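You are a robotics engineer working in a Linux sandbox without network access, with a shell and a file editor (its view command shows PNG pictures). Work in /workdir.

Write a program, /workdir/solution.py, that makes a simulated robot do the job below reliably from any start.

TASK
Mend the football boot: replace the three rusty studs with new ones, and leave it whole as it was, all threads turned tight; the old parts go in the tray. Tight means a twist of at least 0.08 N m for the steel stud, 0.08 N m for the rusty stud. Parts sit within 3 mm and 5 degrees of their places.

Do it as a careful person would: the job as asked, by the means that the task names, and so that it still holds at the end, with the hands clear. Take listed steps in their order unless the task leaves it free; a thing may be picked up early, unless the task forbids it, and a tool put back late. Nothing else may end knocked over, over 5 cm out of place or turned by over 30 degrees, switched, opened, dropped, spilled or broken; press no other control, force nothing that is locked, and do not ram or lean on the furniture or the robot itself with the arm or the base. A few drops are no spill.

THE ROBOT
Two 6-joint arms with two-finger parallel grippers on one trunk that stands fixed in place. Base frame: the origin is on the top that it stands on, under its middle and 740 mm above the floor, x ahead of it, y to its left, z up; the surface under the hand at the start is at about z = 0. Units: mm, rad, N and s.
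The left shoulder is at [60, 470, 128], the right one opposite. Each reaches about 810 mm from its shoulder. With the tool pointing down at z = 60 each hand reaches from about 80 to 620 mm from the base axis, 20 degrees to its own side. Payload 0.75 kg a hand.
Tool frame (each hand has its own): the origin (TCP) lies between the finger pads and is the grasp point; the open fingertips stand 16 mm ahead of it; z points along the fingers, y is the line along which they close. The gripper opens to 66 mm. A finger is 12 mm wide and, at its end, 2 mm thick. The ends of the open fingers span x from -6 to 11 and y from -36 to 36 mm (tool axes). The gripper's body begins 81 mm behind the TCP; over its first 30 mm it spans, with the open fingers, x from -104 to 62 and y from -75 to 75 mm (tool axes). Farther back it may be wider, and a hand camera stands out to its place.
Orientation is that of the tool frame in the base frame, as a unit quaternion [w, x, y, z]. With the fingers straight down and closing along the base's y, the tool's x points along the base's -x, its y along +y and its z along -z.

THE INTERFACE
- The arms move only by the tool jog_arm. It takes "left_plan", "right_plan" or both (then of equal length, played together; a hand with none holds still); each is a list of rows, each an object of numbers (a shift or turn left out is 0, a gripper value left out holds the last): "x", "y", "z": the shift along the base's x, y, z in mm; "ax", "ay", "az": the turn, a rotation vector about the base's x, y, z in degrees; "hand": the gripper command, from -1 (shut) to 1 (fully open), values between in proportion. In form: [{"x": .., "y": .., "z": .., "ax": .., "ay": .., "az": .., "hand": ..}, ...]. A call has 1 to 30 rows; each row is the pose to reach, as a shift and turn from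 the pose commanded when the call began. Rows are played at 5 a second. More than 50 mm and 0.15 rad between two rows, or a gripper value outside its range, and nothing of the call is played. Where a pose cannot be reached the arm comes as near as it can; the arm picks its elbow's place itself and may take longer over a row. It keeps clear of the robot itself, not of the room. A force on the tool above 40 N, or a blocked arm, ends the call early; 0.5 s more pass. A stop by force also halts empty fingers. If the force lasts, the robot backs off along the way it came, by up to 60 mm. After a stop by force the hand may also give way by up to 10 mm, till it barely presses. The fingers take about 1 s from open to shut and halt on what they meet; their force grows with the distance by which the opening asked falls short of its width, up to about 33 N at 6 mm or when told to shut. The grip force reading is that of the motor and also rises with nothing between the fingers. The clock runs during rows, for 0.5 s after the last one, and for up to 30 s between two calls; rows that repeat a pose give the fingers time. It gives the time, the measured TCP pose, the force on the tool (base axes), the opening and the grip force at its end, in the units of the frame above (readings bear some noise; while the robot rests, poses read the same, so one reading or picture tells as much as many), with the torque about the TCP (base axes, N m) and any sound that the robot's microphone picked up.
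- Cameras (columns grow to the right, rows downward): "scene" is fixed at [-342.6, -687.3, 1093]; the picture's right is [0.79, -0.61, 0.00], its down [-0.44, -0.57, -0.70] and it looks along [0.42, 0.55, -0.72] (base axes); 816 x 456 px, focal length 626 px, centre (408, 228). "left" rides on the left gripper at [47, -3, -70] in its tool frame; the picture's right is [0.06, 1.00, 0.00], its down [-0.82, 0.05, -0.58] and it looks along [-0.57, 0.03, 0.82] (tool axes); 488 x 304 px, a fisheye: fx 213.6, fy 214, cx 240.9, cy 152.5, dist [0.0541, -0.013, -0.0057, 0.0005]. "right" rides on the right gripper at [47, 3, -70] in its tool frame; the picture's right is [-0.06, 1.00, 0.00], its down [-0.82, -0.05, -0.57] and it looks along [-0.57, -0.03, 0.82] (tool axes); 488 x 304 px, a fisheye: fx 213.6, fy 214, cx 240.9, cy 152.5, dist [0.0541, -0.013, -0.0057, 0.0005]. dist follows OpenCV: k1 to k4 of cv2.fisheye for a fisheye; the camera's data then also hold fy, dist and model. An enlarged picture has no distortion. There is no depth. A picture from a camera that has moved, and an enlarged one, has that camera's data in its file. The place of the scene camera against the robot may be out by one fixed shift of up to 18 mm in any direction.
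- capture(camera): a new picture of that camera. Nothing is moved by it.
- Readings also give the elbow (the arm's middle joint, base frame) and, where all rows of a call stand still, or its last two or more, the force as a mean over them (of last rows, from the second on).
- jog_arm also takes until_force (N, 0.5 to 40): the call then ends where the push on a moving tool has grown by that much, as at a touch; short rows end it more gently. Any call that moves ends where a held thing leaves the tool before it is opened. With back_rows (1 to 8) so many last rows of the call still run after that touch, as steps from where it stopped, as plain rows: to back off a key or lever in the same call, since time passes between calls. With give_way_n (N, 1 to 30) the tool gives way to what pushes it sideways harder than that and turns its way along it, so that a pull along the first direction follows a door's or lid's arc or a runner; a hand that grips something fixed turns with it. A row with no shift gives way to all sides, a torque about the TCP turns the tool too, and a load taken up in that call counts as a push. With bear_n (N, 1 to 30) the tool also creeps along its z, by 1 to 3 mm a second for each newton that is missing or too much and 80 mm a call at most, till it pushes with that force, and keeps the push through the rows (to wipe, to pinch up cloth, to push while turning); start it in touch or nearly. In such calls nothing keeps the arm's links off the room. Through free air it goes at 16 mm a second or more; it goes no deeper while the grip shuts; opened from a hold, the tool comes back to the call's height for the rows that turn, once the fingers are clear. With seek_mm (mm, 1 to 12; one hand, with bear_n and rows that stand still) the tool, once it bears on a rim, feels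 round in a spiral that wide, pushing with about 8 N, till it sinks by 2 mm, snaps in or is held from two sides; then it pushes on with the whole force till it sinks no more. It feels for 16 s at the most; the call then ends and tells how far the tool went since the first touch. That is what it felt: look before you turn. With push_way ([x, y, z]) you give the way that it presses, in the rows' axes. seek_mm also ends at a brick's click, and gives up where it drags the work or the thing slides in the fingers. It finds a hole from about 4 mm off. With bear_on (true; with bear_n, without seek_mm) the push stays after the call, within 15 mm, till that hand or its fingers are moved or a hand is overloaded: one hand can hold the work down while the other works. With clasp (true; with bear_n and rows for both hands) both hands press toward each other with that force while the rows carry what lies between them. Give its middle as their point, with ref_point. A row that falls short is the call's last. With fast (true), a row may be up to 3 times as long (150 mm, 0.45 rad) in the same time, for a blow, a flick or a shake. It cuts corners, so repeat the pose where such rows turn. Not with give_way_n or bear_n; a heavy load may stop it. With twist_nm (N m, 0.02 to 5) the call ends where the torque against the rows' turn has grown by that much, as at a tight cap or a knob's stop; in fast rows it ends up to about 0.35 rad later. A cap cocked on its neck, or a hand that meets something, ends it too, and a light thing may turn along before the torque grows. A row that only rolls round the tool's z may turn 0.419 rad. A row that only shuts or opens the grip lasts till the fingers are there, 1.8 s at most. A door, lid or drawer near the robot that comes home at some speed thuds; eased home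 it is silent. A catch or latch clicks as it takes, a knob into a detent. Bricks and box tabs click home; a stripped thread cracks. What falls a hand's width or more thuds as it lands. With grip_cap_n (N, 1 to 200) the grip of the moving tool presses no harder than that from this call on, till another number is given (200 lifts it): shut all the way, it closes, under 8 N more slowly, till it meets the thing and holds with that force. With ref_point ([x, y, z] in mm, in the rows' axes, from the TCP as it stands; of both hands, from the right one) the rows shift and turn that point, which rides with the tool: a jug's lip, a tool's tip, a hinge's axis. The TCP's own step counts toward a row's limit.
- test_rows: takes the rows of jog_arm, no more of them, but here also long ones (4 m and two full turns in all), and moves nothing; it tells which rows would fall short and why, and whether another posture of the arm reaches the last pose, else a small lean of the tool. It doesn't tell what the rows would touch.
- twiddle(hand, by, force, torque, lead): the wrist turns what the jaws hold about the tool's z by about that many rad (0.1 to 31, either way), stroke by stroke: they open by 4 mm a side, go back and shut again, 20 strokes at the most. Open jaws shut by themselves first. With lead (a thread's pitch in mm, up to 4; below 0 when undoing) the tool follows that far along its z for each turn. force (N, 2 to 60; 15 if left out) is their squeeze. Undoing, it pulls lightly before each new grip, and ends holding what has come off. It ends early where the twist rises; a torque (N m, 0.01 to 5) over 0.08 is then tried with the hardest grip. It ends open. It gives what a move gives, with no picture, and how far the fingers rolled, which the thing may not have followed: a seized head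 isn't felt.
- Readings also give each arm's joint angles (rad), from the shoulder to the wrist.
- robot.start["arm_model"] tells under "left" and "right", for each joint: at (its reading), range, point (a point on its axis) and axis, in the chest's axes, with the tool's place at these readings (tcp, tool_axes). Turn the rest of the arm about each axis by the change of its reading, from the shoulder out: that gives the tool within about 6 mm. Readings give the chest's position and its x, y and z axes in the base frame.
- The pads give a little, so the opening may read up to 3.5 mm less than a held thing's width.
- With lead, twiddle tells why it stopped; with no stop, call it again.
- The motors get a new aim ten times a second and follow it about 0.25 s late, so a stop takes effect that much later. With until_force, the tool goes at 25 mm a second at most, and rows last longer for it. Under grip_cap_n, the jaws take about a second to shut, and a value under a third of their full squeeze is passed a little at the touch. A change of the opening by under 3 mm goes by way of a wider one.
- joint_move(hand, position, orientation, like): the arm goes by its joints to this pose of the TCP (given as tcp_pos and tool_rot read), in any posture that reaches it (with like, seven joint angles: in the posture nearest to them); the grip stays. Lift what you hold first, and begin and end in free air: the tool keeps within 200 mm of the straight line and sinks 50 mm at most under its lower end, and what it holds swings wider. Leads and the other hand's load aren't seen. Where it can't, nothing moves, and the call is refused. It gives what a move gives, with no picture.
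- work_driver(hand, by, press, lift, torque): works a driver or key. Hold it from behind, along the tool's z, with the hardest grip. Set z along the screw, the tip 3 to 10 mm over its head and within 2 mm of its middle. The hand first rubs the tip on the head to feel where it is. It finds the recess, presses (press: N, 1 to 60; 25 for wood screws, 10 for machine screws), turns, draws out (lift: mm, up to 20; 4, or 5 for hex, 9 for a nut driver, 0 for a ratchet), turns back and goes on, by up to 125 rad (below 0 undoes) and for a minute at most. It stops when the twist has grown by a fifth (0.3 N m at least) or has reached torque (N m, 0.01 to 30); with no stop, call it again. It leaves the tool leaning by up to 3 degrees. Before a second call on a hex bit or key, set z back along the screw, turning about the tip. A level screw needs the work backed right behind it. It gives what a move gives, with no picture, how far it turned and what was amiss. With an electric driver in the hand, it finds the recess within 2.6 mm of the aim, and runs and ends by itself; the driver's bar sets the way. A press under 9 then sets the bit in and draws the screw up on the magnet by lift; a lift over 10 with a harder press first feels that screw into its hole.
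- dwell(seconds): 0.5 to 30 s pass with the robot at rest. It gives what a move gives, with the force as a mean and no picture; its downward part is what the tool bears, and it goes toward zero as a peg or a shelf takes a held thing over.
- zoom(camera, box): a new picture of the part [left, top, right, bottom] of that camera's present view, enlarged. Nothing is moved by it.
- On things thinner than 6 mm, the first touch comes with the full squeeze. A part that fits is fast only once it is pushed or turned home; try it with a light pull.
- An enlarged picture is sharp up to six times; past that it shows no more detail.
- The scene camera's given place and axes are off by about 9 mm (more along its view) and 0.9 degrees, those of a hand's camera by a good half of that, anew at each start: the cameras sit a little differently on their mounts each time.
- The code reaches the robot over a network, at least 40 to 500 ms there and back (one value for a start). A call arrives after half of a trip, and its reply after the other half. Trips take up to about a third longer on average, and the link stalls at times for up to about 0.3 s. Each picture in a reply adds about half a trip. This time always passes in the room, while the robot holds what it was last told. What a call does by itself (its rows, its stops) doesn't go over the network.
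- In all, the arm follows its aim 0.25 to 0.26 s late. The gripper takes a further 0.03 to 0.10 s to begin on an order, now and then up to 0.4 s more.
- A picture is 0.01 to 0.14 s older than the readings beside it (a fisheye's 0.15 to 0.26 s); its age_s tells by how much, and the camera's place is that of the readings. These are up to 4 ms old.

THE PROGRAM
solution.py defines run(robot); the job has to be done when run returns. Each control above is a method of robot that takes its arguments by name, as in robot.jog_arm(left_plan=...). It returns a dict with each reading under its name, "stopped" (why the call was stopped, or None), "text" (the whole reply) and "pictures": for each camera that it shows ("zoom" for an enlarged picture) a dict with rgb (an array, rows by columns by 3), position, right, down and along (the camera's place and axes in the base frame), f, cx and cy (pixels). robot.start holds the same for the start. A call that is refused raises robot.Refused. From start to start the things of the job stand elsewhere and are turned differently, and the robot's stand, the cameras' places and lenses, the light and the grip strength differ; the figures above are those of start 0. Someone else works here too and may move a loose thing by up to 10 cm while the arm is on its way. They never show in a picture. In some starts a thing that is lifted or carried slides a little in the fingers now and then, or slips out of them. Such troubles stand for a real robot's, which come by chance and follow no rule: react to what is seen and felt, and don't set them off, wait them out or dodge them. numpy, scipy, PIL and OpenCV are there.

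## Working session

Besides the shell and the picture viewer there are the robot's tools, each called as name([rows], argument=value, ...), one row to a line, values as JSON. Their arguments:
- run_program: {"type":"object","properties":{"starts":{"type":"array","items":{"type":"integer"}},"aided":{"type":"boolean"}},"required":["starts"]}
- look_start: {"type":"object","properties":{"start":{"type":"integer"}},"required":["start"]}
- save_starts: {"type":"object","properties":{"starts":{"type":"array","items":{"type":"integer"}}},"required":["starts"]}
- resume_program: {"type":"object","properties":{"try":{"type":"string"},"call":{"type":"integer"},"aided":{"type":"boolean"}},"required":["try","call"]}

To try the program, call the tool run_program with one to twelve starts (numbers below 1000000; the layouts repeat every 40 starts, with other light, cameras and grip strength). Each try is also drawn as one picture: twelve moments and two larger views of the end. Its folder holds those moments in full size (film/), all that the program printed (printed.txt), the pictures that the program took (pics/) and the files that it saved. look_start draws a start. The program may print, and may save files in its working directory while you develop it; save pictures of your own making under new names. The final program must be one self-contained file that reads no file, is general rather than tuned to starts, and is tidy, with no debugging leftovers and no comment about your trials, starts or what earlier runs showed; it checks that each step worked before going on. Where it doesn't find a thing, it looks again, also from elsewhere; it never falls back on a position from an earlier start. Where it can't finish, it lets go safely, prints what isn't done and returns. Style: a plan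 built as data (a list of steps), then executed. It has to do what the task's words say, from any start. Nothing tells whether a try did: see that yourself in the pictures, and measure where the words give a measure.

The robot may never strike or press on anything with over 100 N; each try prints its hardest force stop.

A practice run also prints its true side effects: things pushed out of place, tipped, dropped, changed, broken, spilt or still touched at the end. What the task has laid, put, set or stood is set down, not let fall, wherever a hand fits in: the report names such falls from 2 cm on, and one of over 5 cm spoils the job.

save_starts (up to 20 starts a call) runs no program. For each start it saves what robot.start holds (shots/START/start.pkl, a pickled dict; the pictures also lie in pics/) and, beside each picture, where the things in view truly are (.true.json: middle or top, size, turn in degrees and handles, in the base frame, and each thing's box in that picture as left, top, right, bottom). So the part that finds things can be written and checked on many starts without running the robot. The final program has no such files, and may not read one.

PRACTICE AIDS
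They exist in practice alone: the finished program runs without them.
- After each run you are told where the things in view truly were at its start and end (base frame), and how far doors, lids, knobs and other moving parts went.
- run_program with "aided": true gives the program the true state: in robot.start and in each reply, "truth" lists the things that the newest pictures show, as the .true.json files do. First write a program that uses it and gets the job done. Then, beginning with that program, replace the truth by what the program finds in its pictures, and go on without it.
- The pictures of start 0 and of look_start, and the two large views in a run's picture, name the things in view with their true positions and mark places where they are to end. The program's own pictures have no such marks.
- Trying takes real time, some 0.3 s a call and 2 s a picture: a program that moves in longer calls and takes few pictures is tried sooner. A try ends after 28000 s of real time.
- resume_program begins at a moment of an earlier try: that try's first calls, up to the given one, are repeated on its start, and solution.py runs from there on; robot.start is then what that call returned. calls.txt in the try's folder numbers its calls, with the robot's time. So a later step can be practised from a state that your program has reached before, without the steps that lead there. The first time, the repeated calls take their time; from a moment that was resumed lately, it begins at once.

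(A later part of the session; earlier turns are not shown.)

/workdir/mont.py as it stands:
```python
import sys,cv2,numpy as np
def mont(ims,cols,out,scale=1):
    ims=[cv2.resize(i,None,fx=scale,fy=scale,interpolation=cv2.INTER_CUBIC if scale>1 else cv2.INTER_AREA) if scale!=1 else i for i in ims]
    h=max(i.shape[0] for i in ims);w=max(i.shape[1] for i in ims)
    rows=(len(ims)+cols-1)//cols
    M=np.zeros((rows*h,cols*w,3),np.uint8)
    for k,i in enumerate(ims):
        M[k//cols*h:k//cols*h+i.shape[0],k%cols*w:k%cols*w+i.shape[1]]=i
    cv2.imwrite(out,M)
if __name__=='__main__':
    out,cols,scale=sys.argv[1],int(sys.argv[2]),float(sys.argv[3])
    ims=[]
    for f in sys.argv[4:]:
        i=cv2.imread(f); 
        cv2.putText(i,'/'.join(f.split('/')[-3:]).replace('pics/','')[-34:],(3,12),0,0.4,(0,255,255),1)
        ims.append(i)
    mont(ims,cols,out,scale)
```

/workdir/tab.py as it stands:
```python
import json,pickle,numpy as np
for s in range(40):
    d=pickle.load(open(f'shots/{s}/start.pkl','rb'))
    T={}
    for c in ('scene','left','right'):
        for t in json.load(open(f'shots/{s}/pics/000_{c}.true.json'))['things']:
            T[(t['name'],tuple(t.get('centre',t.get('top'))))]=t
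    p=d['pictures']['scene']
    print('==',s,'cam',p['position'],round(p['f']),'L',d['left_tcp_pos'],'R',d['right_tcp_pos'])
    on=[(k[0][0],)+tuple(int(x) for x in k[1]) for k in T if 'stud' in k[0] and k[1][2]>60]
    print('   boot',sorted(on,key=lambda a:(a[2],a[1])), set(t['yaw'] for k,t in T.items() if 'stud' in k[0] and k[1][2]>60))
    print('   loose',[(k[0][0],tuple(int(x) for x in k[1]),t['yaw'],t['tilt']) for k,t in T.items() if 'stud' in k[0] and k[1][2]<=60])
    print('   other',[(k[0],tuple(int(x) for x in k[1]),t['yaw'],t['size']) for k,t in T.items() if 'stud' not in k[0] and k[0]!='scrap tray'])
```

View /workdir/v/a.png

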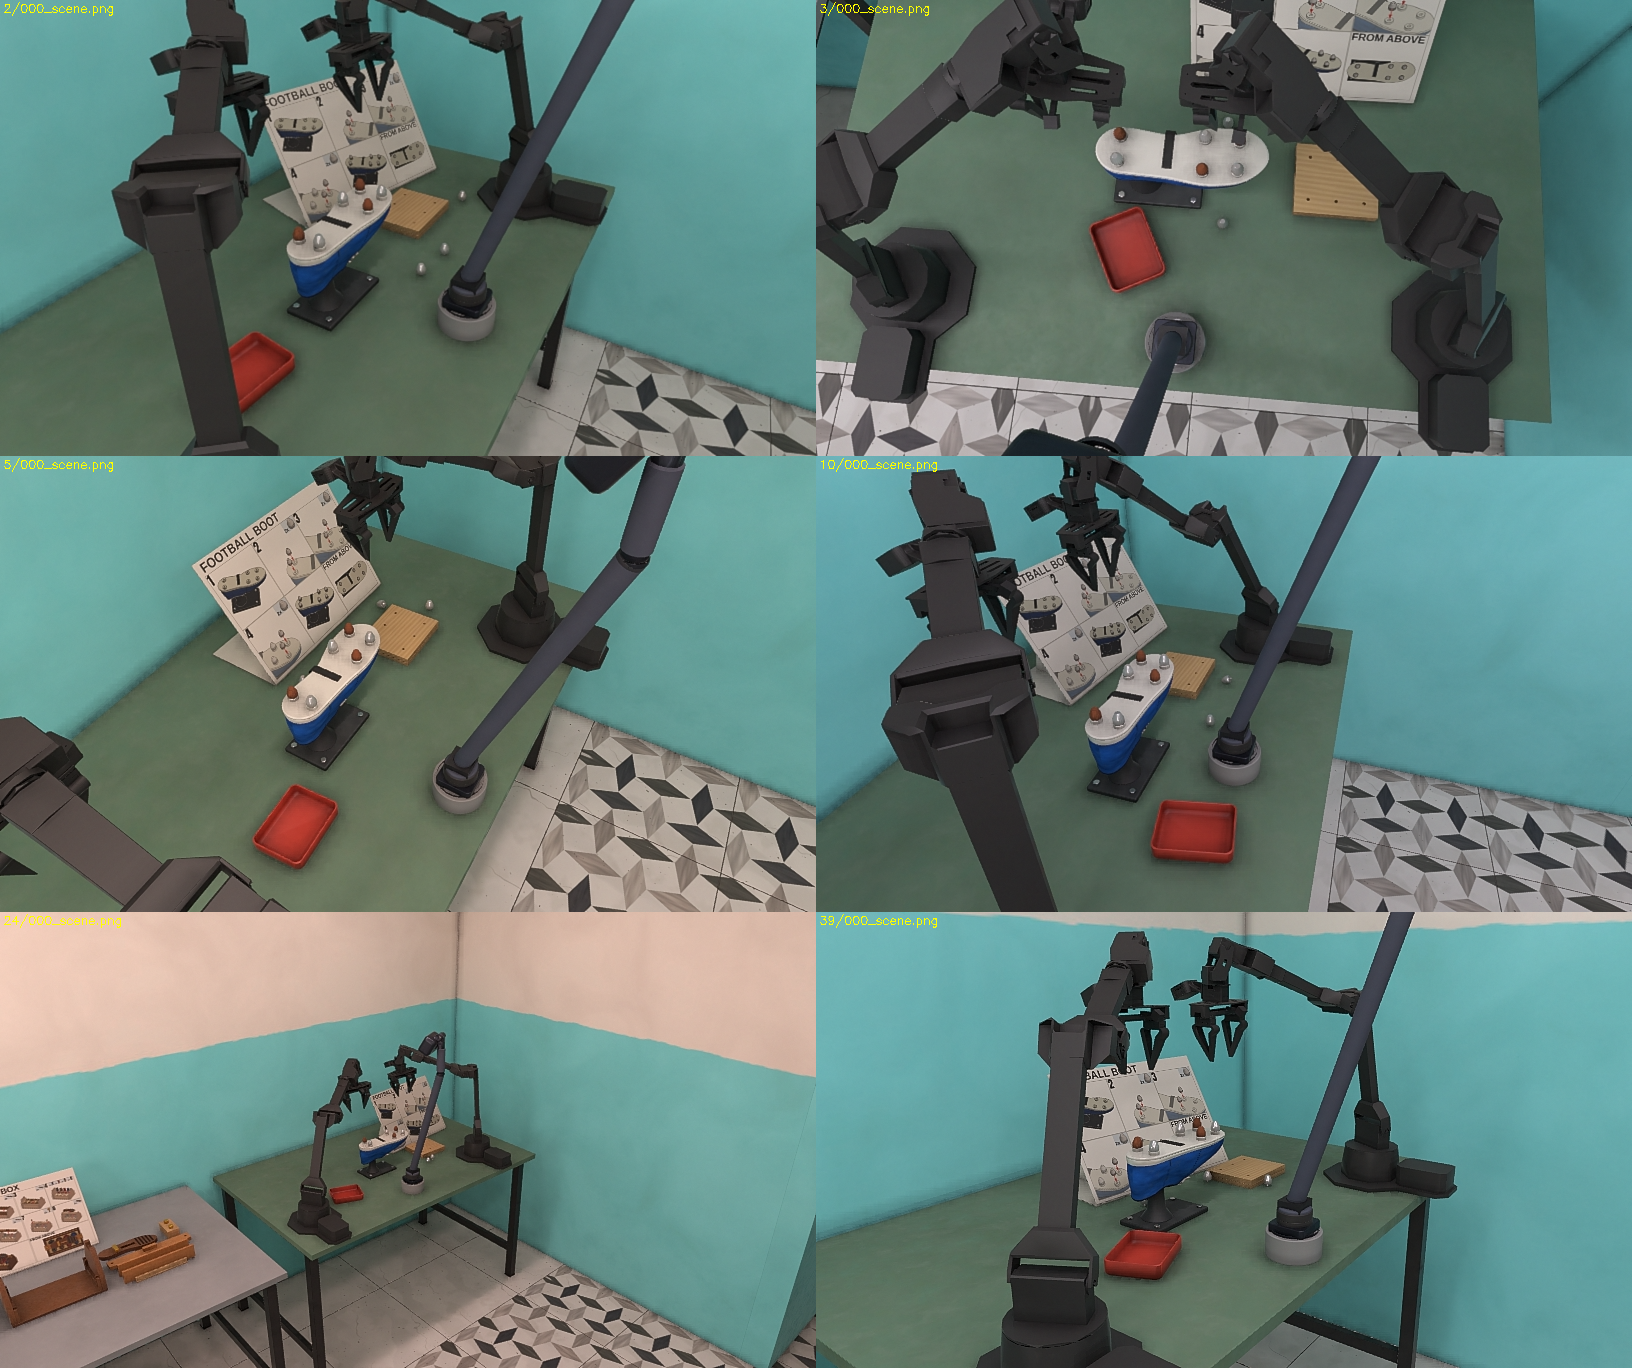

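```bash
cd /workdir; cat > solution.py <<'E'
import numpy as np
def run(robot):
    r=robot.zoom(camera='scene',box=[330,50,530,270]); print(r['text'])
    print({k:(v if k!='rgb' else v.shape) for k,v in r['pictures']['zoom'].items()})
    r=robot.zoom(camera='scene',box=[400,170,536,270])
    r=robot.zoom(camera='scene',box=[500,190,636,290])
    r=robot.zoom(camera='right',box=[100,50,380,270]); print(r['text'])
    print({k:(v if k!='rgb' else v.shape) for k,v in r['pictures']['zoom'].items()})
    r=robot.jog_arm(right_plan=[{'x':-30},{'x':-60},{'x':-90},{'x':-90}])
    print(r['text']); print(r.keys(), r['pictures'].keys())
    r=robot.capture(camera='right'); print(r['text']); print(r.keys())
    r=robot.zoom(camera='right',box=[0,0,488,304]); print(r['text'])
    print({k:(v if k!='rgb' else v.shape) for k,v in r['pictures']['zoom'].items()})
    r=robot.zoom(camera='right',box=[200,100,280,160]); print(r['text'])
    print({k:(v if k!='rgb' else v.shape) for k,v in r['pictures']['zoom'].items()})
    print([a for a in dir(robot) if not a.startswith('_')])
    print(robot.start.get('truth'))
E
```

```text
(no output)
```

run_program(starts=[1], aided=true)

```text
start 1: the program ran to its end; ended at 5 s after 8 calls; force stops 0; side effects: none; picture: runs/004_start1/film.png
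truly, at the start (base frame, mm): steel stud middle [219.0, 60.0, 164.0], turned -90.0 degrees; steel stud middle [165.0, -383.0, 10.0], turned 77.0 degrees; steel stud middle [224.0, -223.0, 13.0], turned 12.0 degrees; steel stud middle [268.0, -75.0, 164.0], turned -90.0 degrees; steel stud middle [218.0, -130.0, 164.0], turned -90.0 degrees; steel stud middle [125.0, -188.0, 13.0], turned 91.0 degrees; rusty stud middle [261.0, 60.0, 164.0], turned -90.0 degrees; rusty stud middle [213.0, -75.0, 164.0], turned -90.0 degrees; rusty stud middle [267.0, -130.0, 164.0], turned -90.0 degrees; scrap tray top [221.0, 183.0, 4.0], turned 6.0 degrees; leaflet middle [465.0, -217.0, 133.0], turned -88.0 degrees; tray middle [221.0, 183.0, 14.0], turned 6.0 degrees
truly, at the end (base frame, mm): steel stud middle [219.0, 60.0, 164.0], turned -90.0 degrees; steel stud middle [165.0, -383.0, 10.0], turned 77.0 degrees; steel stud middle [224.0, -223.0, 13.0], turned 12.0 degrees; steel stud middle [268.0, -75.0, 164.0], turned -90.0 degrees; steel stud middle [218.0, -130.0, 164.0], turned -90.0 degrees; steel stud middle [125.0, -188.0, 13.0], turned 91.0 degrees; rusty stud middle [261.0, 60.0, 164.0], turned -90.0 degrees; rusty stud middle [213.0, -75.0, 164.0], turned -90.0 degrees; rusty stud middle [267.0, -130.0, 164.0], turned -90.0 degrees; scrap tray top [221.0, 183.0, 4.0], turned 6.0 degrees; leaflet middle [465.0, -217.0, 133.0], turned -88.0 degrees; tray middle [221.0, 183.0, 14.0], turned 6.0 degrees
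ment', 'right_width', 'right_gripper_force', 'right_joint angles', 'right_elbow', "right joints allow a turn about the tool's z of", 'chest position', 'chest axes', 'truth', 'pictures']) dict_keys([])
taken
dict_keys(['stopped', 'text', 'taken', 'truth', 'pictures'])
0.53 times; it has an f, cx and cy of its own
{'position': array([ 173.4, -163.5,  395.3]), 'right': array([ 0.0551,  0.9983, -0.0229]), 'down': array([ 0.823 , -0.0324,  0.5671]), 'along': array([ 0.5654, -0.0501, -0.8233]), 'f': 113.8, 'cx': 243.8, 'cy': 243.8, 'age_s': 0.157, 'rgb': (488, 488, 3)}
5.94 times; it has an f, cx and cy of its own
{'position': array([ 173.4, -163.5,  395.2]), 'right': array([ 0.0551,  0.9983, -0.023 ]), 'down': array([ 0.823 , -0.0324,  0.5671]), 'along': array([ 0.5654, -0.0501, -0.8233]), 'f': 1268.5, 'cx': 249.5, 'cy': 381.3, 'age_s': 0.19, 'rgb': (488, 488, 3)}
['Refused', 'start']
[{'name': 'steel stud', 'centre': [219.0, 60.0, 164.0], 'size': [19.0, 19.0, 26.0], 'yaw': -90.0, 'tilt': 0, 'foot_top_z': [151.0, 177.0]}, {'name': 'steel stud', 'centre': [165.0, -383.0, 10.0], 'size': [19.0, 19.0, 26.0], 'yaw': 77.0, 'tilt': 90, 'foot_top_z': [-3.0, 22.0]}, {'name': 'steel stud', 'centre': [224.0, -223.0, 13.0], 'size': [19.0, 19.0, 26.0], 'yaw': 12.0, 'tilt': 0, 'foot_top_z': [0.0, 26.0]}, {'name': 'steel stud', 'centre': [268.0, -75.0, 164.0], 'size': [19.0, 19.0, 26.0], 'yaw': -90.0, 'tilt': 0, 'foot_top_z': [151.0, 177.0]}, {'name': 'steel stud', 'centre': [218.0, -130.0, 164.0], 'size': [19.0, 19.0, 26.0], 'yaw': -90.0, 'tilt': 0, 'foot_top_z': [151.0, 177.0]}, {'name': 'steel stud', 'centre': [125.0, -188.0, 13.0], 'size': [19.0, 19.0, 26.0], 'yaw': 91.0, 'tilt': 0, 'foot_top_z': [0.0, 26.0]}, {'name': 'rusty stud', 'centre': [261.0, 60.0, 164.0], 'size': [19.0, 19.0, 26.0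], 'yaw': -90.0, 'tilt': 0, 'foot_top_z': [151.0, 177.0]}, {'name': 'rusty stud', 'centre': [213.0, -75.0, 164.0], 'size': [19.0, 19.0, 26.0], 'yaw': -90.0, 'tilt': 0, 'foot_top_z': [151.0, 177.0]}, {'name': 'rusty stud', 'centre': [267.0, -130.0, 164.0], 'size': [19.0, 19.0, 26.0], 'yaw': -90.0, 'tilt': 0, 'foot_top_z': [151.0, 177.0]}, {'name': 'scrap tray', 'top': [221.0, 183.0, 4.0], 'size': [124.0, 94.0], 'yaw': 6.0}, {'name': 'leaflet', 'centre': [465.0, -217.0, 133.0], 'size': [420.0, 193.0, 265.0], 'yaw': -88.0, 'tilt': 0, 'foot_top_z': [0.0, 265.0]}, {'name': 'tray', 'centre': [221.0, 183.0, 14.0], 'size': [130.0, 100.0, 28.0], 'yaw': 6.0, 'tilt': 0, 'foot_top_z': [0.0, 28.0]}]
```

```bash
cd /workdir; ls -R runs/004_start1; cat runs/004_start1/printed.txt | cut -c1-400; cat runs/004_start1/calls.txt; python3 mont.py v/a.png 3 1 runs/004_start1/pics/*zoom*.png
```

```text
runs/004_start1:
calls.txt
film
film.png
pics
printed.txt
solution.py

runs/004_start1/film:
00_0s.png
01_0s.png
02_0s.png
03_0s.png
04_0s.png
05_0s.png
06_5s.png
07_5s.png
08_5s.png
09_5s.png
10_5s.png
11_5s.png

runs/004_start1/pics:
000_left.json
000_left.png
000_right.json
000_right.png
000_scene.json
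000_scene.png
001_zoom.json
001_zoom.png
002_zoom.json
002_zoom.png
003_zoom.json
003_zoom.png
004_zoom.json
004_zoom.png
006_right.json
006_right.png
007_zoom.json
007_zoom.png
008_zoom.json
008_zoom.png
2.07 times; it has an f, cx and cy of its own
{'position': array([-213.9,  649.5,  795.1]), 'right': array([-0.7742, -0.6329,  0.    ]), 'down': array([-0.3831,  0.4686, -0.7961]), 'along': array([ 0.5038, -0.6163, -0.6052]), 'f': 1298.4, 'cx': 362.4, 'cy': 368.9, 'age_s': 0.075, 'rgb': (456, 816, 3)}
1.36 times; it has an f, cx and cy of its own
{'position': array([ 263.2, -165.2,  396.5]), 'right': array([ 0.0559,  0.9984, -0.0129]), 'down': array([ 0.8224, -0.0387,  0.5675]), 'along': array([ 0.566 , -0.0423, -0.8233]), 'f': 290.7, 'cx': 246.0, 'cy': 228.1, 'age_s': 0.185, 'rgb': (488, 488, 3)}
time: 3.5
left_tcp_pos: [300.5, 470.6, 325.0]
left_tool_rot: [-0.005, 0.0, 1.0, 0.0]
left_wrist_force: [0.4, -0.2, -0.4]
left_moment: [0.05, -0.03, 0.04]
left_width: 66.0
left_gripper_force: 0.1
left_joint angles: [-0.003, -0.333, 0.0, 1.587, 0.0, 1.901, -0.003]
left_elbow: [17.9, 470.5, 432.1]
right_tcp_pos: [220.0, -168.5, 325.6]
right_tool_rot: [-0.004, -0.002, 1.0, -0.011]
right_wrist_force: [1.9, 4.0, 2.8]
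right_moment: [-0.1, 0.04, 0.01]
right_width: 66.0
right_gripper_force: 0.1
right_joint angles: [1.084, 0.01, 0.0, 1.227, -0.002, 1.929, 1.077]
right_elbow: [88.3, -413.5, 426.6]
right joints allow a turn about the tool's z of: [1.92, -4.014]
chest position: [-0.1, -0.1, 128.1]
chest axes: [[1.0, 0.0, 0.0], [0.0, 1.0, 0.0], [0.0, 0.0, 1.0]]
dict_keys(['stopped', 'text', 'time', 'left_tcp_pos', 'left_tool_rot', 'left_wrist_force', 'left_moment', 'left_width', 'left_gripper_force', 'left_joint angles', 'left_elbow', 'right_tcp_pos', 'right_tool_rot', 'right_wrist_force', 'right_moment', 'right_width', 'right_gripper_force', 'right_joint angles', 'right_elbow', "right joints allow a turn about the tool's z of", 'chest position', 'chest 
taken
dict_keys(['stopped', 'text', 'taken', 'truth', 'pictures'])
0.53 times; it has an f, cx and cy of its own
{'position': array([ 173.4, -163.5,  395.3]), 'right': array([ 0.0551,  0.9983, -0.0229]), 'down': array([ 0.823 , -0.0324,  0.5671]), 'along': array([ 0.5654, -0.0501, -0.8233]), 'f': 113.8, 'cx': 243.8, 'cy': 243.8, 'age_s': 0.157, 'rgb': (488, 488, 3)}
5.94 times; it has an f, cx and cy of its own
{'position': array([ 173.4, -163.5,  395.2]), 'right': array([ 0.0551,  0.9983, -0.023 ]), 'down': array([ 0.823 , -0.0324,  0.5671]), 'along': array([ 0.5654, -0.0501, -0.8233]), 'f': 1268.5, 'cx': 249.5, 'cy': 381.3, 'age_s': 0.19, 'rgb': (488, 488, 3)}
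['Refused', 'start']
[{'name': 'steel stud', 'centre': [219.0, 60.0, 164.0], 'size': [19.0, 19.0, 26.0], 'yaw': -90.0, 'tilt': 0, 'foot_top_z': [151.0, 177.0]}, {'name': 'steel stud', 'centre': [165.0, -383.0, 10.0], 'size': [19.0, 19.0, 26.0], 'yaw': 77.0, 'tilt': 90, 'foot_top_z': [-3.0, 22.0]}, {'name': 'steel stud', 'centre': [224.0, -223.0, 13.0], 'size': [19.0, 19.0, 26.0], 'yaw': 12.0, 'tilt': 0, 'foot_top_z': 
1 0.2 s zoom
2 0.7 s zoom
3 1.2 s zoom
4 1.6 s zoom
5 3.5 s jog_arm
6 3.8 s capture
7 4.3 s zoom
8 4.8 s zoom
```

View /workdir/v/a.png

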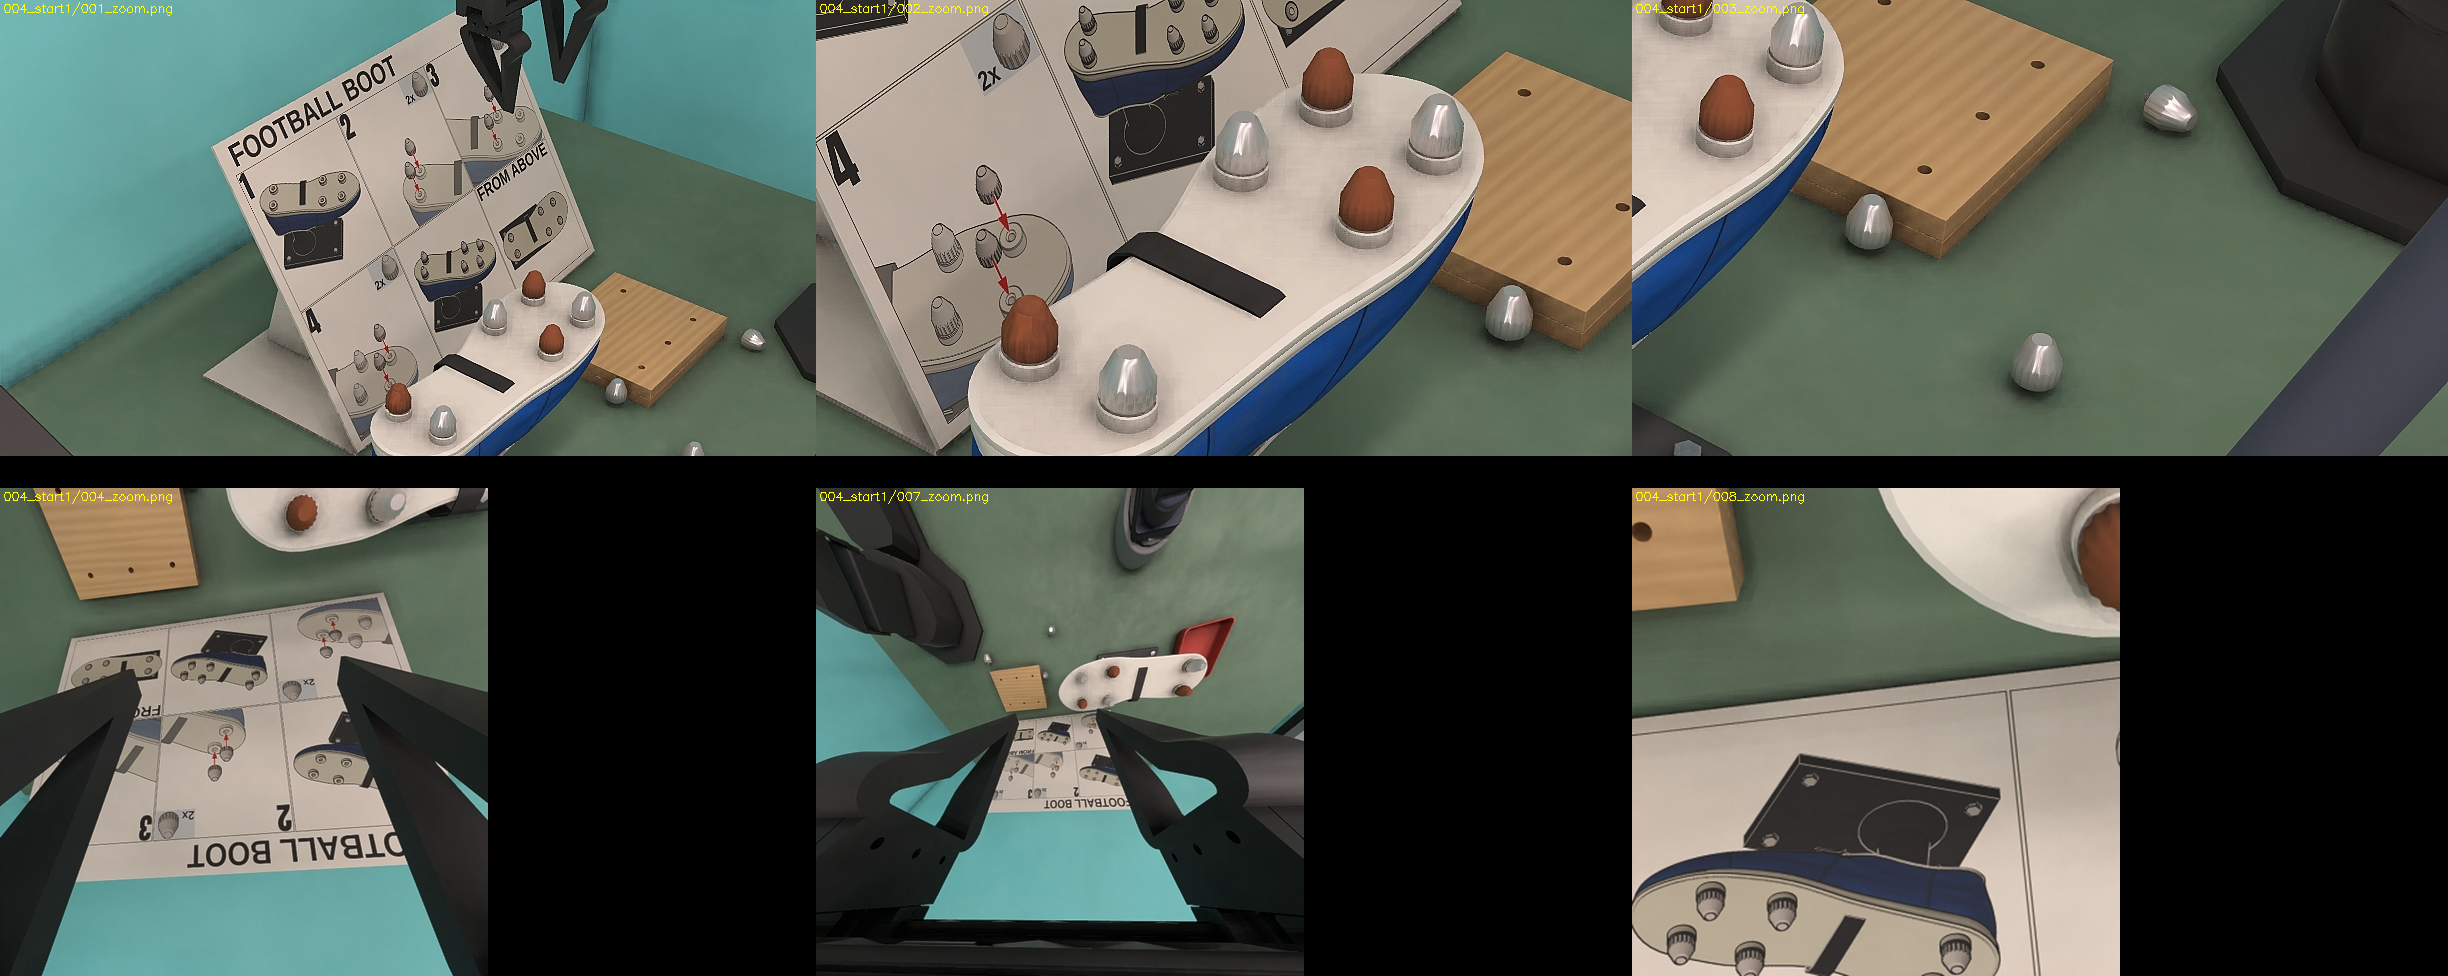

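```bash
cd /workdir; python3 -c "
import cv2
from mont import mont
a=cv2.imread('runs/004_start1/pics/003_zoom.png');b=cv2.imread('runs/004_start1/pics/002_zoom.png')
mont([a[70:150,495:585],a[325:405,360:450],b[100:200,380:480],b[155:255,500:600],b[160:260,140:240],b[10:110,140:240]],3,'v/a.png',5)"
```

```text
(no output)
```

View /workdir/v/a.png

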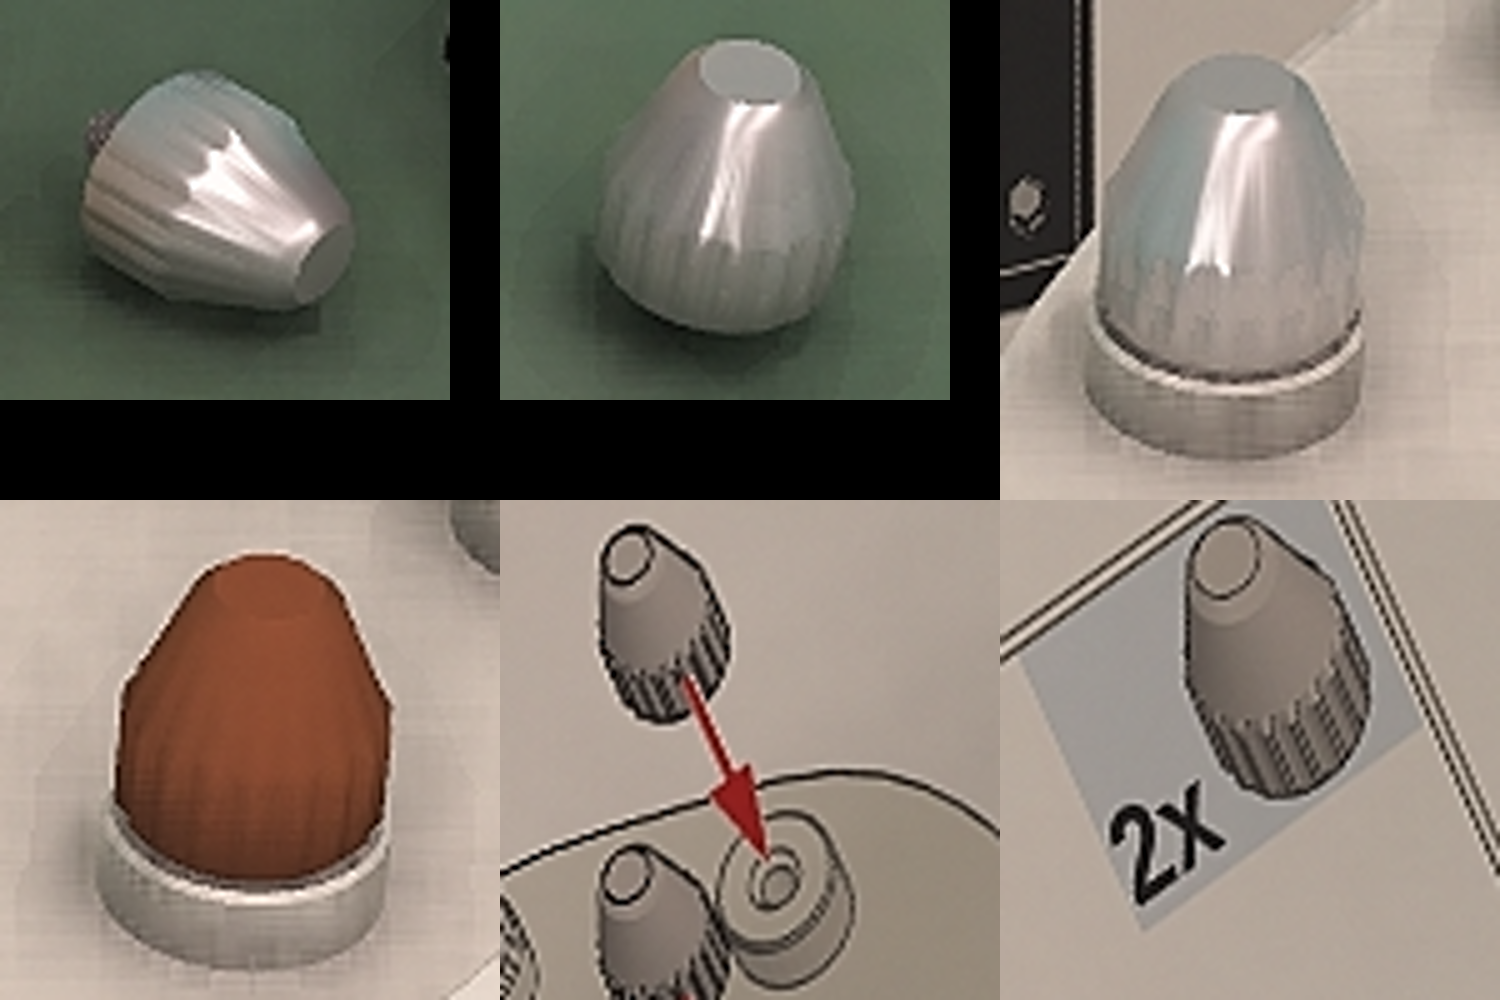

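```bash
cd /workdir
python3 - <<'E'
import pickle,numpy as np
from scipy.spatial.transform import Rotation as Ro
np.set_printoptions(precision=3,suppress=True,linewidth=200)
for s in range(0,12):
    d=pickle.load(open(f'shots/{s}/start.pkl','rb'))
    for h in('left','right'):
        p=d['pictures'][h];q=d[h+'_tool_rot'];R=Ro.from_quat(q[1:]+q[:1]).as_matrix()
        print(s,h,R.T@(p['position']-d[h+'_tcp_pos']),R.T@p['right'],R.T@p['along'],p['f'],p['fy'],p['cx'],p['cy'],p['dist'], d['arm_model'][h]['point'][0])
E
python3 mont.py v/a.png 3 1 shots/{1,2,3,4,5,6,7,8,9}/pics/000_right.png
```

```text
0 left [ 46.592  -3.39  -68.758] [ 0.061  0.998 -0.001] [-0.574  0.036  0.818] 213.6 214.0 240.9 152.5 [ 0.054 -0.013 -0.006  0.001] [60.0, 470.0, -48.0]
0 right [ 47.498   3.107 -69.665] [-0.061  0.998 -0.   ] [-0.573 -0.035  0.819] 213.6 214.0 240.9 152.5 [ 0.054 -0.013 -0.006  0.001] [60.0, -470.0, -48.0]
1 left [ 47.378  -4.094 -68.33 ] [ 0.06   0.998 -0.   ] [-0.572  0.035  0.819] 213.6 214.0 240.9 152.5 [ 0.054 -0.013 -0.006  0.001] [60.0, 470.0, -48.0]
1 right [ 47.07    4.244 -69.487] [-0.062  0.998 -0.   ] [-0.573 -0.035  0.819] 213.6 214.0 240.9 152.5 [ 0.054 -0.013 -0.006  0.001] [60.0, -470.0, -48.0]
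2 left [ 46.238  -3.095 -68.766] [ 0.061  0.998 -0.   ] [-0.573  0.035  0.819] 213.6 214.0 240.9 152.5 [ 0.054 -0.013 -0.006  0.001] [60.0, 470.0, -48.0]
2 right [ 47.938   3.01  -69.566] [-0.06   0.998  0.001] [-0.574 -0.035  0.818] 213.6 214.0 240.9 152.5 [ 0.054 -0.013 -0.006  0.001] [60.0, -470.0, -48.0]
3 left [ 46.939  -2.026 -68.46 ] [0.061 0.998 0.001] [-0.575  0.034  0.817] 213.6 214.0 240.9 152.5 [ 0.054 -0.013 -0.006  0.001] [60.0, 470.0, -48.0]
3 right [ 47.104   2.244 -69.649] [-0.06   0.998  0.001] [-0.573 -0.035  0.819] 213.6 214.0 240.9 152.5 [ 0.054 -0.013 -0.006  0.001] [60.0, -470.0, -48.0]
4 left [ 47.636  -3.463 -68.666] [ 0.06   0.998 -0.001] [-0.575  0.036  0.817] 213.6 214.0 240.9 152.5 [ 0.054 -0.013 -0.006  0.001] [60.0, 470.0, -48.0]
4 right [ 46.986   3.626 -69.727] [-0.06   0.998 -0.   ] [-0.574 -0.035  0.818] 213.6 214.0 240.9 152.5 [ 0.054 -0.013 -0.006  0.001] [60.0, -470.0, -48.0]
5 left [ 46.832  -2.469 -68.648] [ 0.058  0.998 -0.001] [-0.575  0.034  0.818] 213.6 214.0 240.9 152.5 [ 0.054 -0.013 -0.006  0.001] [60.0, 470.0, -48.0]
5 right [ 47.548   2.73  -69.745] [-0.062  0.998  0.   ] [-0.573 -0.036  0.818] 213.6 214.0 240.9 152.5 [ 0.054 -0.013 -0.006  0.001] [60.0, -470.0, -48.0]
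6 left [ 46.392  -3.213 -68.773] [0.063 0.998 0.001] [-0.574  0.036  0.818] 213.6 214.0 240.9 152.5 [ 0.054 -0.013 -0.006  0.001] [60.0, 470.0, -48.0]
6 right [ 47.94    3.419 -69.272] [-0.059  0.998 -0.001] [-0.576 -0.033  0.817] 213.6 214.0 240.9 152.5 [ 0.054 -0.013 -0.006  0.001] [60.0, -470.0, -48.0]
7 left [ 47.827  -3.362 -68.638] [0.06  0.998 0.002] [-0.576  0.033  0.817] 213.6 214.0 240.9 152.5 [ 0.054 -0.013 -0.006  0.001] [60.0, 470.0, -48.0]
7 right [ 46.944   3.488 -69.664] [-0.061  0.998  0.001] [-0.575 -0.036  0.817] 213.6 214.0 240.9 152.5 [ 0.054 -0.013 -0.006  0.001] [60.0, -470.0, -48.0]
8 left [ 47.251  -2.049 -68.743] [ 0.058  0.998 -0.001] [-0.572  0.034  0.819] 213.6 214.0 240.9 152.5 [ 0.054 -0.013 -0.006  0.001] [60.0, 470.0, -48.0]
8 right [ 47.141   1.967 -69.444] [-0.06   0.998 -0.001] [-0.574 -0.034  0.818] 213.6 214.0 240.9 152.5 [ 0.054 -0.013 -0.006  0.001] [60.0, -470.0, -48.0]
9 left [ 46.797  -2.514 -68.86 ] [ 0.061  0.998 -0.001] [-0.572  0.036  0.819] 213.6 214.0 240.9 152.5 [ 0.054 -0.013 -0.006  0.001] [60.0, 470.0, -48.0]
9 right [ 47.946   2.355 -69.451] [-0.06   0.998 -0.   ] [-0.573 -0.034  0.819] 213.6 214.0 240.9 152.5 [ 0.054 -0.013 -0.006  0.001] [60.0, -470.0, -48.0]
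10 left [ 46.534  -3.499 -68.467] [ 0.06   0.998 -0.002] [-0.573  0.036  0.819] 213.6 214.0 240.9 152.5 [ 0.054 -0.013 -0.006  0.001] [60.0, 470.0, -48.0]
10 right [ 48.094   3.257 -69.055] [-0.062  0.998 -0.002] [-0.573 -0.034  0.819] 213.6 214.0 240.9 152.5 [ 0.054 -0.013 -0.006  0.001] [60.0, -470.0, -48.0]
11 left [ 48.087  -2.703 -69.053] [ 0.06   0.998 -0.   ] [-0.573  0.035  0.819] 213.6 214.0 240.9 152.5 [ 0.054 -0.013 -0.006  0.001] [60.0, 470.0, -48.0]
11 right [ 46.754   3.175 -69.751] [-0.059  0.998  0.   ] [-0.573 -0.034  0.819] 213.6 214.0 240.9 152.5 [ 0.054 -0.013 -0.006  0.001] [60.0, -470.0, -48.0]
```

View /workdir/v/a.png

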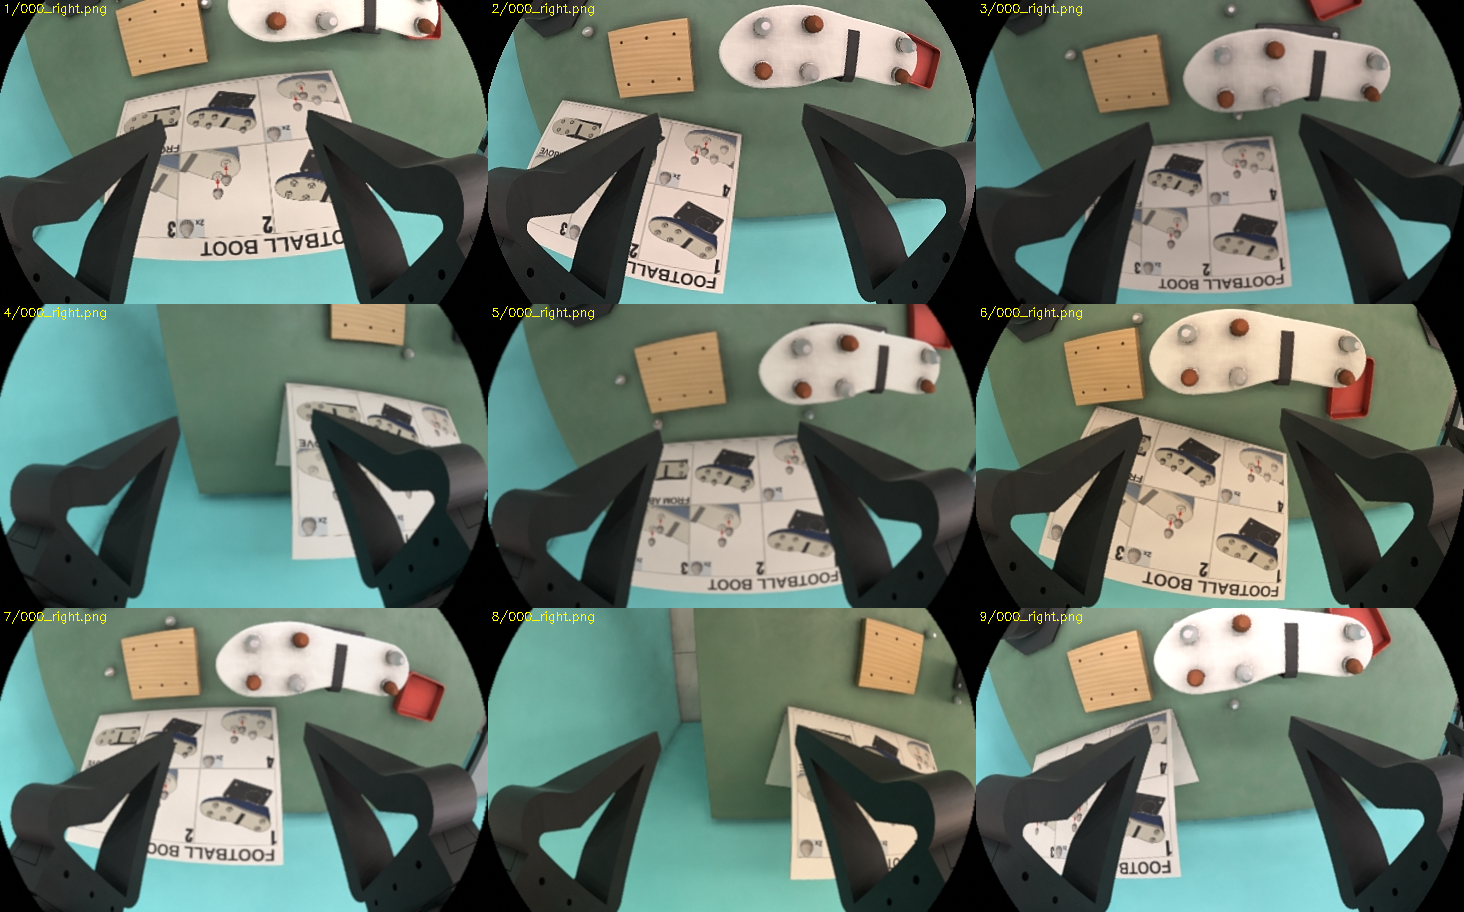

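```bash
cd /workdir; cat > dev.py <<'E'
import numpy as np, pickle, os
from scipy.spatial.transform import Rotation as Ro
np.set_printoptions(precision=2,suppress=True,linewidth=200)
DOWN=np.diag([-1.,1,-1])
def rot(v): return Ro.from_rotvec(np.radians(v)).as_matrix()
def rvec(R): return np.degrees(Ro.from_matrix(R).as_rotvec())
class D:
    def __init__(s,robot):
        s.r=robot; s.last=robot.start; s.log=[]
    def pose(s,h):
        q=s.last[h+'_tool_rot']; return np.array(s.last[h+'_tcp_pos'],float),Ro.from_quat(list(q[1:])+[q[0]]).as_matrix()
    def call(s,name,**k):
        r=getattr(s.r,name)(**k)
        if 'time' in r: s.last=r
        s.log.append((name,k,r)); return r
    def jog(s,h,d,w=(0,0,0),hand=None,step=30,hold=0,**k):
        d=np.array(d,float);w=np.array(w,float)
        n=int(max(1,np.ceil(np.linalg.norm(d)/step),np.ceil(np.linalg.norm(w)/7)))
        rows=[]
        for i in list(range(1,n+1))+[n]*hold:
            f=i/n; row=dict(zip(('x','y','z','ax','ay','az'),map(float,np.r_[d,w]*f)))
            if hand is not None: row['hand']=hand
            rows.append(row)
        return s.call('jog_arm',**{h+'_plan':rows},**k)
    def go(s,h,p,R=DOWN,n=2,**k):
        for i in range(n):
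            p0,R0=s.pose(h); r=s.jog(h,np.array(p)-p0,rvec(R@R0.T),**k)
        return r
    def zoom(s,c,box):
        r=s.r.zoom(camera=c,box=[float(b) for b in box]); s.log.append(('zoom',dict(camera=c,box=box,state={k:v for k,v in s.last.items() if k not in('pictures','arm_model')}),r)); return r['pictures']['zoom']
    def show(s,h,tag=''):
        p,R=s.pose(h);l=s.last
        print(tag,'t',l['time'],'p',p,'tilt',rvec(R@DOWN.T),'F',l[h+'_wrist_force'],'M',l[h+'_moment'],'w',l[h+'_width'],l[h+'_gripper_force'],l['stopped'])
    def save(s): pickle.dump((s.r.start,s.log),open('log.pkl','wb'))
E
cat > solution.py <<'E'
import sys,os; sys.path.insert(0,'/workdir')
from dev import *
def run(robot):
    print(os.getcwd())
    d=D(robot);h='right'
    d.go(h,[200,-250,280]);d.show(h)
    for hand in (1,0.3,-0.4,-1,1):
        d.jog(h,[0,0,0],hand=hand,hold=3);d.show(h,'hand')
        d.zoom(h,[140,30,340,230])
    for ax in range(3):
        for st in (1,1,1,1,1,1,-1,-1,-1,-1,-1,-1,-1,-1,2,2,2,-2,-2):
            p0=d.pose(h)[0];v=np.zeros(3);v[ax]=st
            d.jog(h,v);print(ax,st,d.pose(h)[0]-p0,rvec(d.pose(h)[1]@DOWN.T),d.last[h+'_wrist_force'])
    d.save()
E
```

```text
(no output)
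```

run_program(starts=[1])

```text
start 1: the program ran to its end; ended at 76 s after 69 calls; force stops 0; side effects: none; picture: runs/005_start1/film.png
truly, at the start (base frame, mm): steel stud middle [219.0, 60.0, 164.0], turned -90.0 degrees; steel stud middle [165.0, -383.0, 10.0], turned 77.0 degrees; steel stud middle [224.0, -223.0, 13.0], turned 12.0 degrees; steel stud middle [268.0, -75.0, 164.0], turned -90.0 degrees; steel stud middle [218.0, -130.0, 164.0], turned -90.0 degrees; steel stud middle [125.0, -188.0, 13.0], turned 91.0 degrees; rusty stud middle [261.0, 60.0, 164.0], turned -90.0 degrees; rusty stud middle [213.0, -75.0, 164.0], turned -90.0 degrees; rusty stud middle [267.0, -130.0, 164.0], turned -90.0 degrees; scrap tray top [221.0, 183.0, 4.0], turned 6.0 degrees; leaflet middle [465.0, -217.0, 133.0], turned -88.0 degrees; tray middle [221.0, 183.0, 14.0], turned 6.0 degrees
truly, at the end (base frame, mm): steel stud middle [219.0, 60.0, 164.0], turned -90.0 degrees; steel stud middle [165.0, -383.0, 10.0], turned 77.0 degrees; steel stud middle [224.0, -223.0, 13.0], turned 12.0 degrees; steel stud middle [268.0, -75.0, 164.0], turned -90.0 degrees; steel stud middle [218.0, -130.0, 164.0], turned -90.0 degrees; steel stud middle [125.0, -188.0, 13.0], turned 91.0 degrees; rusty stud middle [261.0, 60.0, 164.0], turned -90.0 degrees; rusty stud middle [213.0, -75.0, 164.0], turned -90.0 degrees; rusty stud middle [267.0, -130.0, 164.0], turned -90.0 degrees; scrap tray top [221.0, 183.0, 4.0], turned 6.0 degrees; leaflet middle [465.0, -217.0, 133.0], turned -88.0 degrees; tray middle [221.0, 183.0, 14.0], turned 6.0 degrees
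0.2 -0.2  0. ] [ 0.   -0.11  0.11] [0.5, 0.0, -0.4]
0 2 [ 1.6 -1.1 -0.1] [ 0.   -0.11  0.11] [-0.1, 1.2, 0.7]
0 2 [ 1.6 -1.2  0.2] [ 0.11 -0.11  0.  ] [-1.2, -0.2, -0.3]
0 -2 [0.  0.1 0. ] [ 0.11 -0.11  0.  ] [-0.4, -0.4, -0.5]
0 -2 [-2.   1.3 -0.1] [ 0.11 -0.11  0.  ] [1.1, 1.3, 0.0]
1 1 [0.  0.  0.1] [ 0.11 -0.11  0.  ] [-0.5, -0.3, -0.5]
1 1 [-1.   0.8  0.2] [ 0.11 -0.11  0.  ] [-0.1, -1.1, -1.4]
1 1 [-0.1  0.1  0.1] [ 0.11 -0.11  0.  ] [-0.6, -1.1, -0.9]
1 1 [-0.6  0.4  0.1] [ 0.11 -0.11  0.  ] [-1.8, -1.7, -0.9]
1 1 [-0.2  0.4 -0.2] [ 0.11 -0.11  0.  ] [-1.1, -2.4, 0.0]
1 1 [ 0.5  1.  -0.5] [ 0.   -0.11  0.  ] [-1.4, -2.6, -2.4]
1 -1 [ 0.2  0.5 -0.2] [0. 0. 0.] [-0.7, -1.7, -1.7]
1 -1 [-0.1  0.1  0.2] [ 0.   -0.11  0.  ] [-0.8, -1.9, -0.8]
1 -1 [0.  0.1 0.1] [ 0.   -0.11  0.  ] [1.0, -0.4, -0.7]
1 -1 [ 0.1 -0.1  0.1] [ 0.   -0.11  0.11] [0.7, -0.9, 0.6]
1 -1 [ 0.8 -0.7 -0.1] [ 0.   -0.11  0.11] [1.8, 1.3, 0.4]
1 -1 [ 0.2 -0.5  0.5] [ 0.11 -0.11  0.11] [1.4, 2.0, 1.4]
1 -1 [ 0.5 -0.5  0.2] [ 0.11 -0.11  0.11] [0.6, 1.7, 1.3]
1 -1 [ 0.  -1.1  0.8] [ 0.23 -0.23  0.11] [1.2, 2.8, 2.0]
1 2 [-0.1 -0.1 -0.1] [ 0.23 -0.23  0.11] [1.0, 0.3, 0.1]
1 2 [-1.1  0.8  0.1] [ 0.23 -0.23  0.  ] [-0.6, -0.3, -1.3]
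1 2 [-0.2  0.5 -0.8] [ 0.11 -0.11  0.  ] [-0.8, -2.0, -1.6]
1 -2 [-0.1  0.2  0. ] [ 0.11 -0.11  0.  ] [-0.2, 1.0, 0.7]
1 -2 [-0.1  0.  -0.1] [ 0.11 -0.11  0.11] [0.0, 1.8, 1.4]
2 1 [ 0.  -0.1  0. ] [ 0.11 -0.11  0.11] [1.4, 0.0, -0.3]
2 1 [-0.3 -0.5  0. ] [0.   0.   0.11] [0.1, -0.1, -0.5]
2 1 [ 0.  -0.6  0.3] [-0.23  0.11  0.11] [-0.7, -0.5, -1.8]
2 1 [-0.2 -0.5  0.2] [-0.34  0.11  0.11] [-0.1, -1.2, -1.5]
2 1 [-0.1  0.   1. ] [-0.23  0.11  0.11] [0.1, -2.0, -1.3]
2 1 [ 0.1 -0.3  1.6] [-0.23  0.11  0.11] [0.2, -1.1, -2.8]
2 -1 [0.1 0.1 0.3] [-0.23  0.11  0.11] [0.5, -0.1, -0.9]
2 -1 [0.  0.1 0.1] [-0.11  0.    0.11] [-0.6, 0.2, 0.2]
2 -1 [ 0.2  0.4 -0.1] [ 0.   -0.11  0.11] [0.5, 0.8, 0.5]
2 -1 [0.4 0.3 0. ] [ 0.23 -0.11  0.11] [0.9, 2.0, 1.6]
2 -1 [ 0.2  0.3 -0.8] [ 0.23 -0.23  0.11] [1.4, 1.5, 2.7]
2 -1 [ 0.   0.3 -0.6] [ 0.23 -0.23  0.11] [1.4, 1.5, 1.8]
2 -1 [ 0.4  0.1 -1.4] [ 0.23 -0.23  0.11] [-0.2, 1.3, 1.8]
2 -1 [-0.1 -0.4 -1.1] [ 0.11 -0.11  0.11] [0.8, 1.8, 1.9]
2 2 [0.  0.1 0. ] [ 0.11 -0.11  0.11] [-0.2, 0.0, -1.1]
2 2 [-0.5 -1.  -0.2] [-0.11  0.    0.11] [-0.2, 0.3, -2.0]
2 2 [-0.3 -0.3  1.4] [-0.11  0.    0.11] [-1.0, -1.8, -2.3]
2 -2 [ 0.4 -0.2  0.2] [-0.11  0.    0.11] [0.8, -0.8, 0.6]
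2 -2 [ 0.6  0.7 -0.2] [ 0.11 -0.11  0.11] [1.2, 1.8, 2.2]
```

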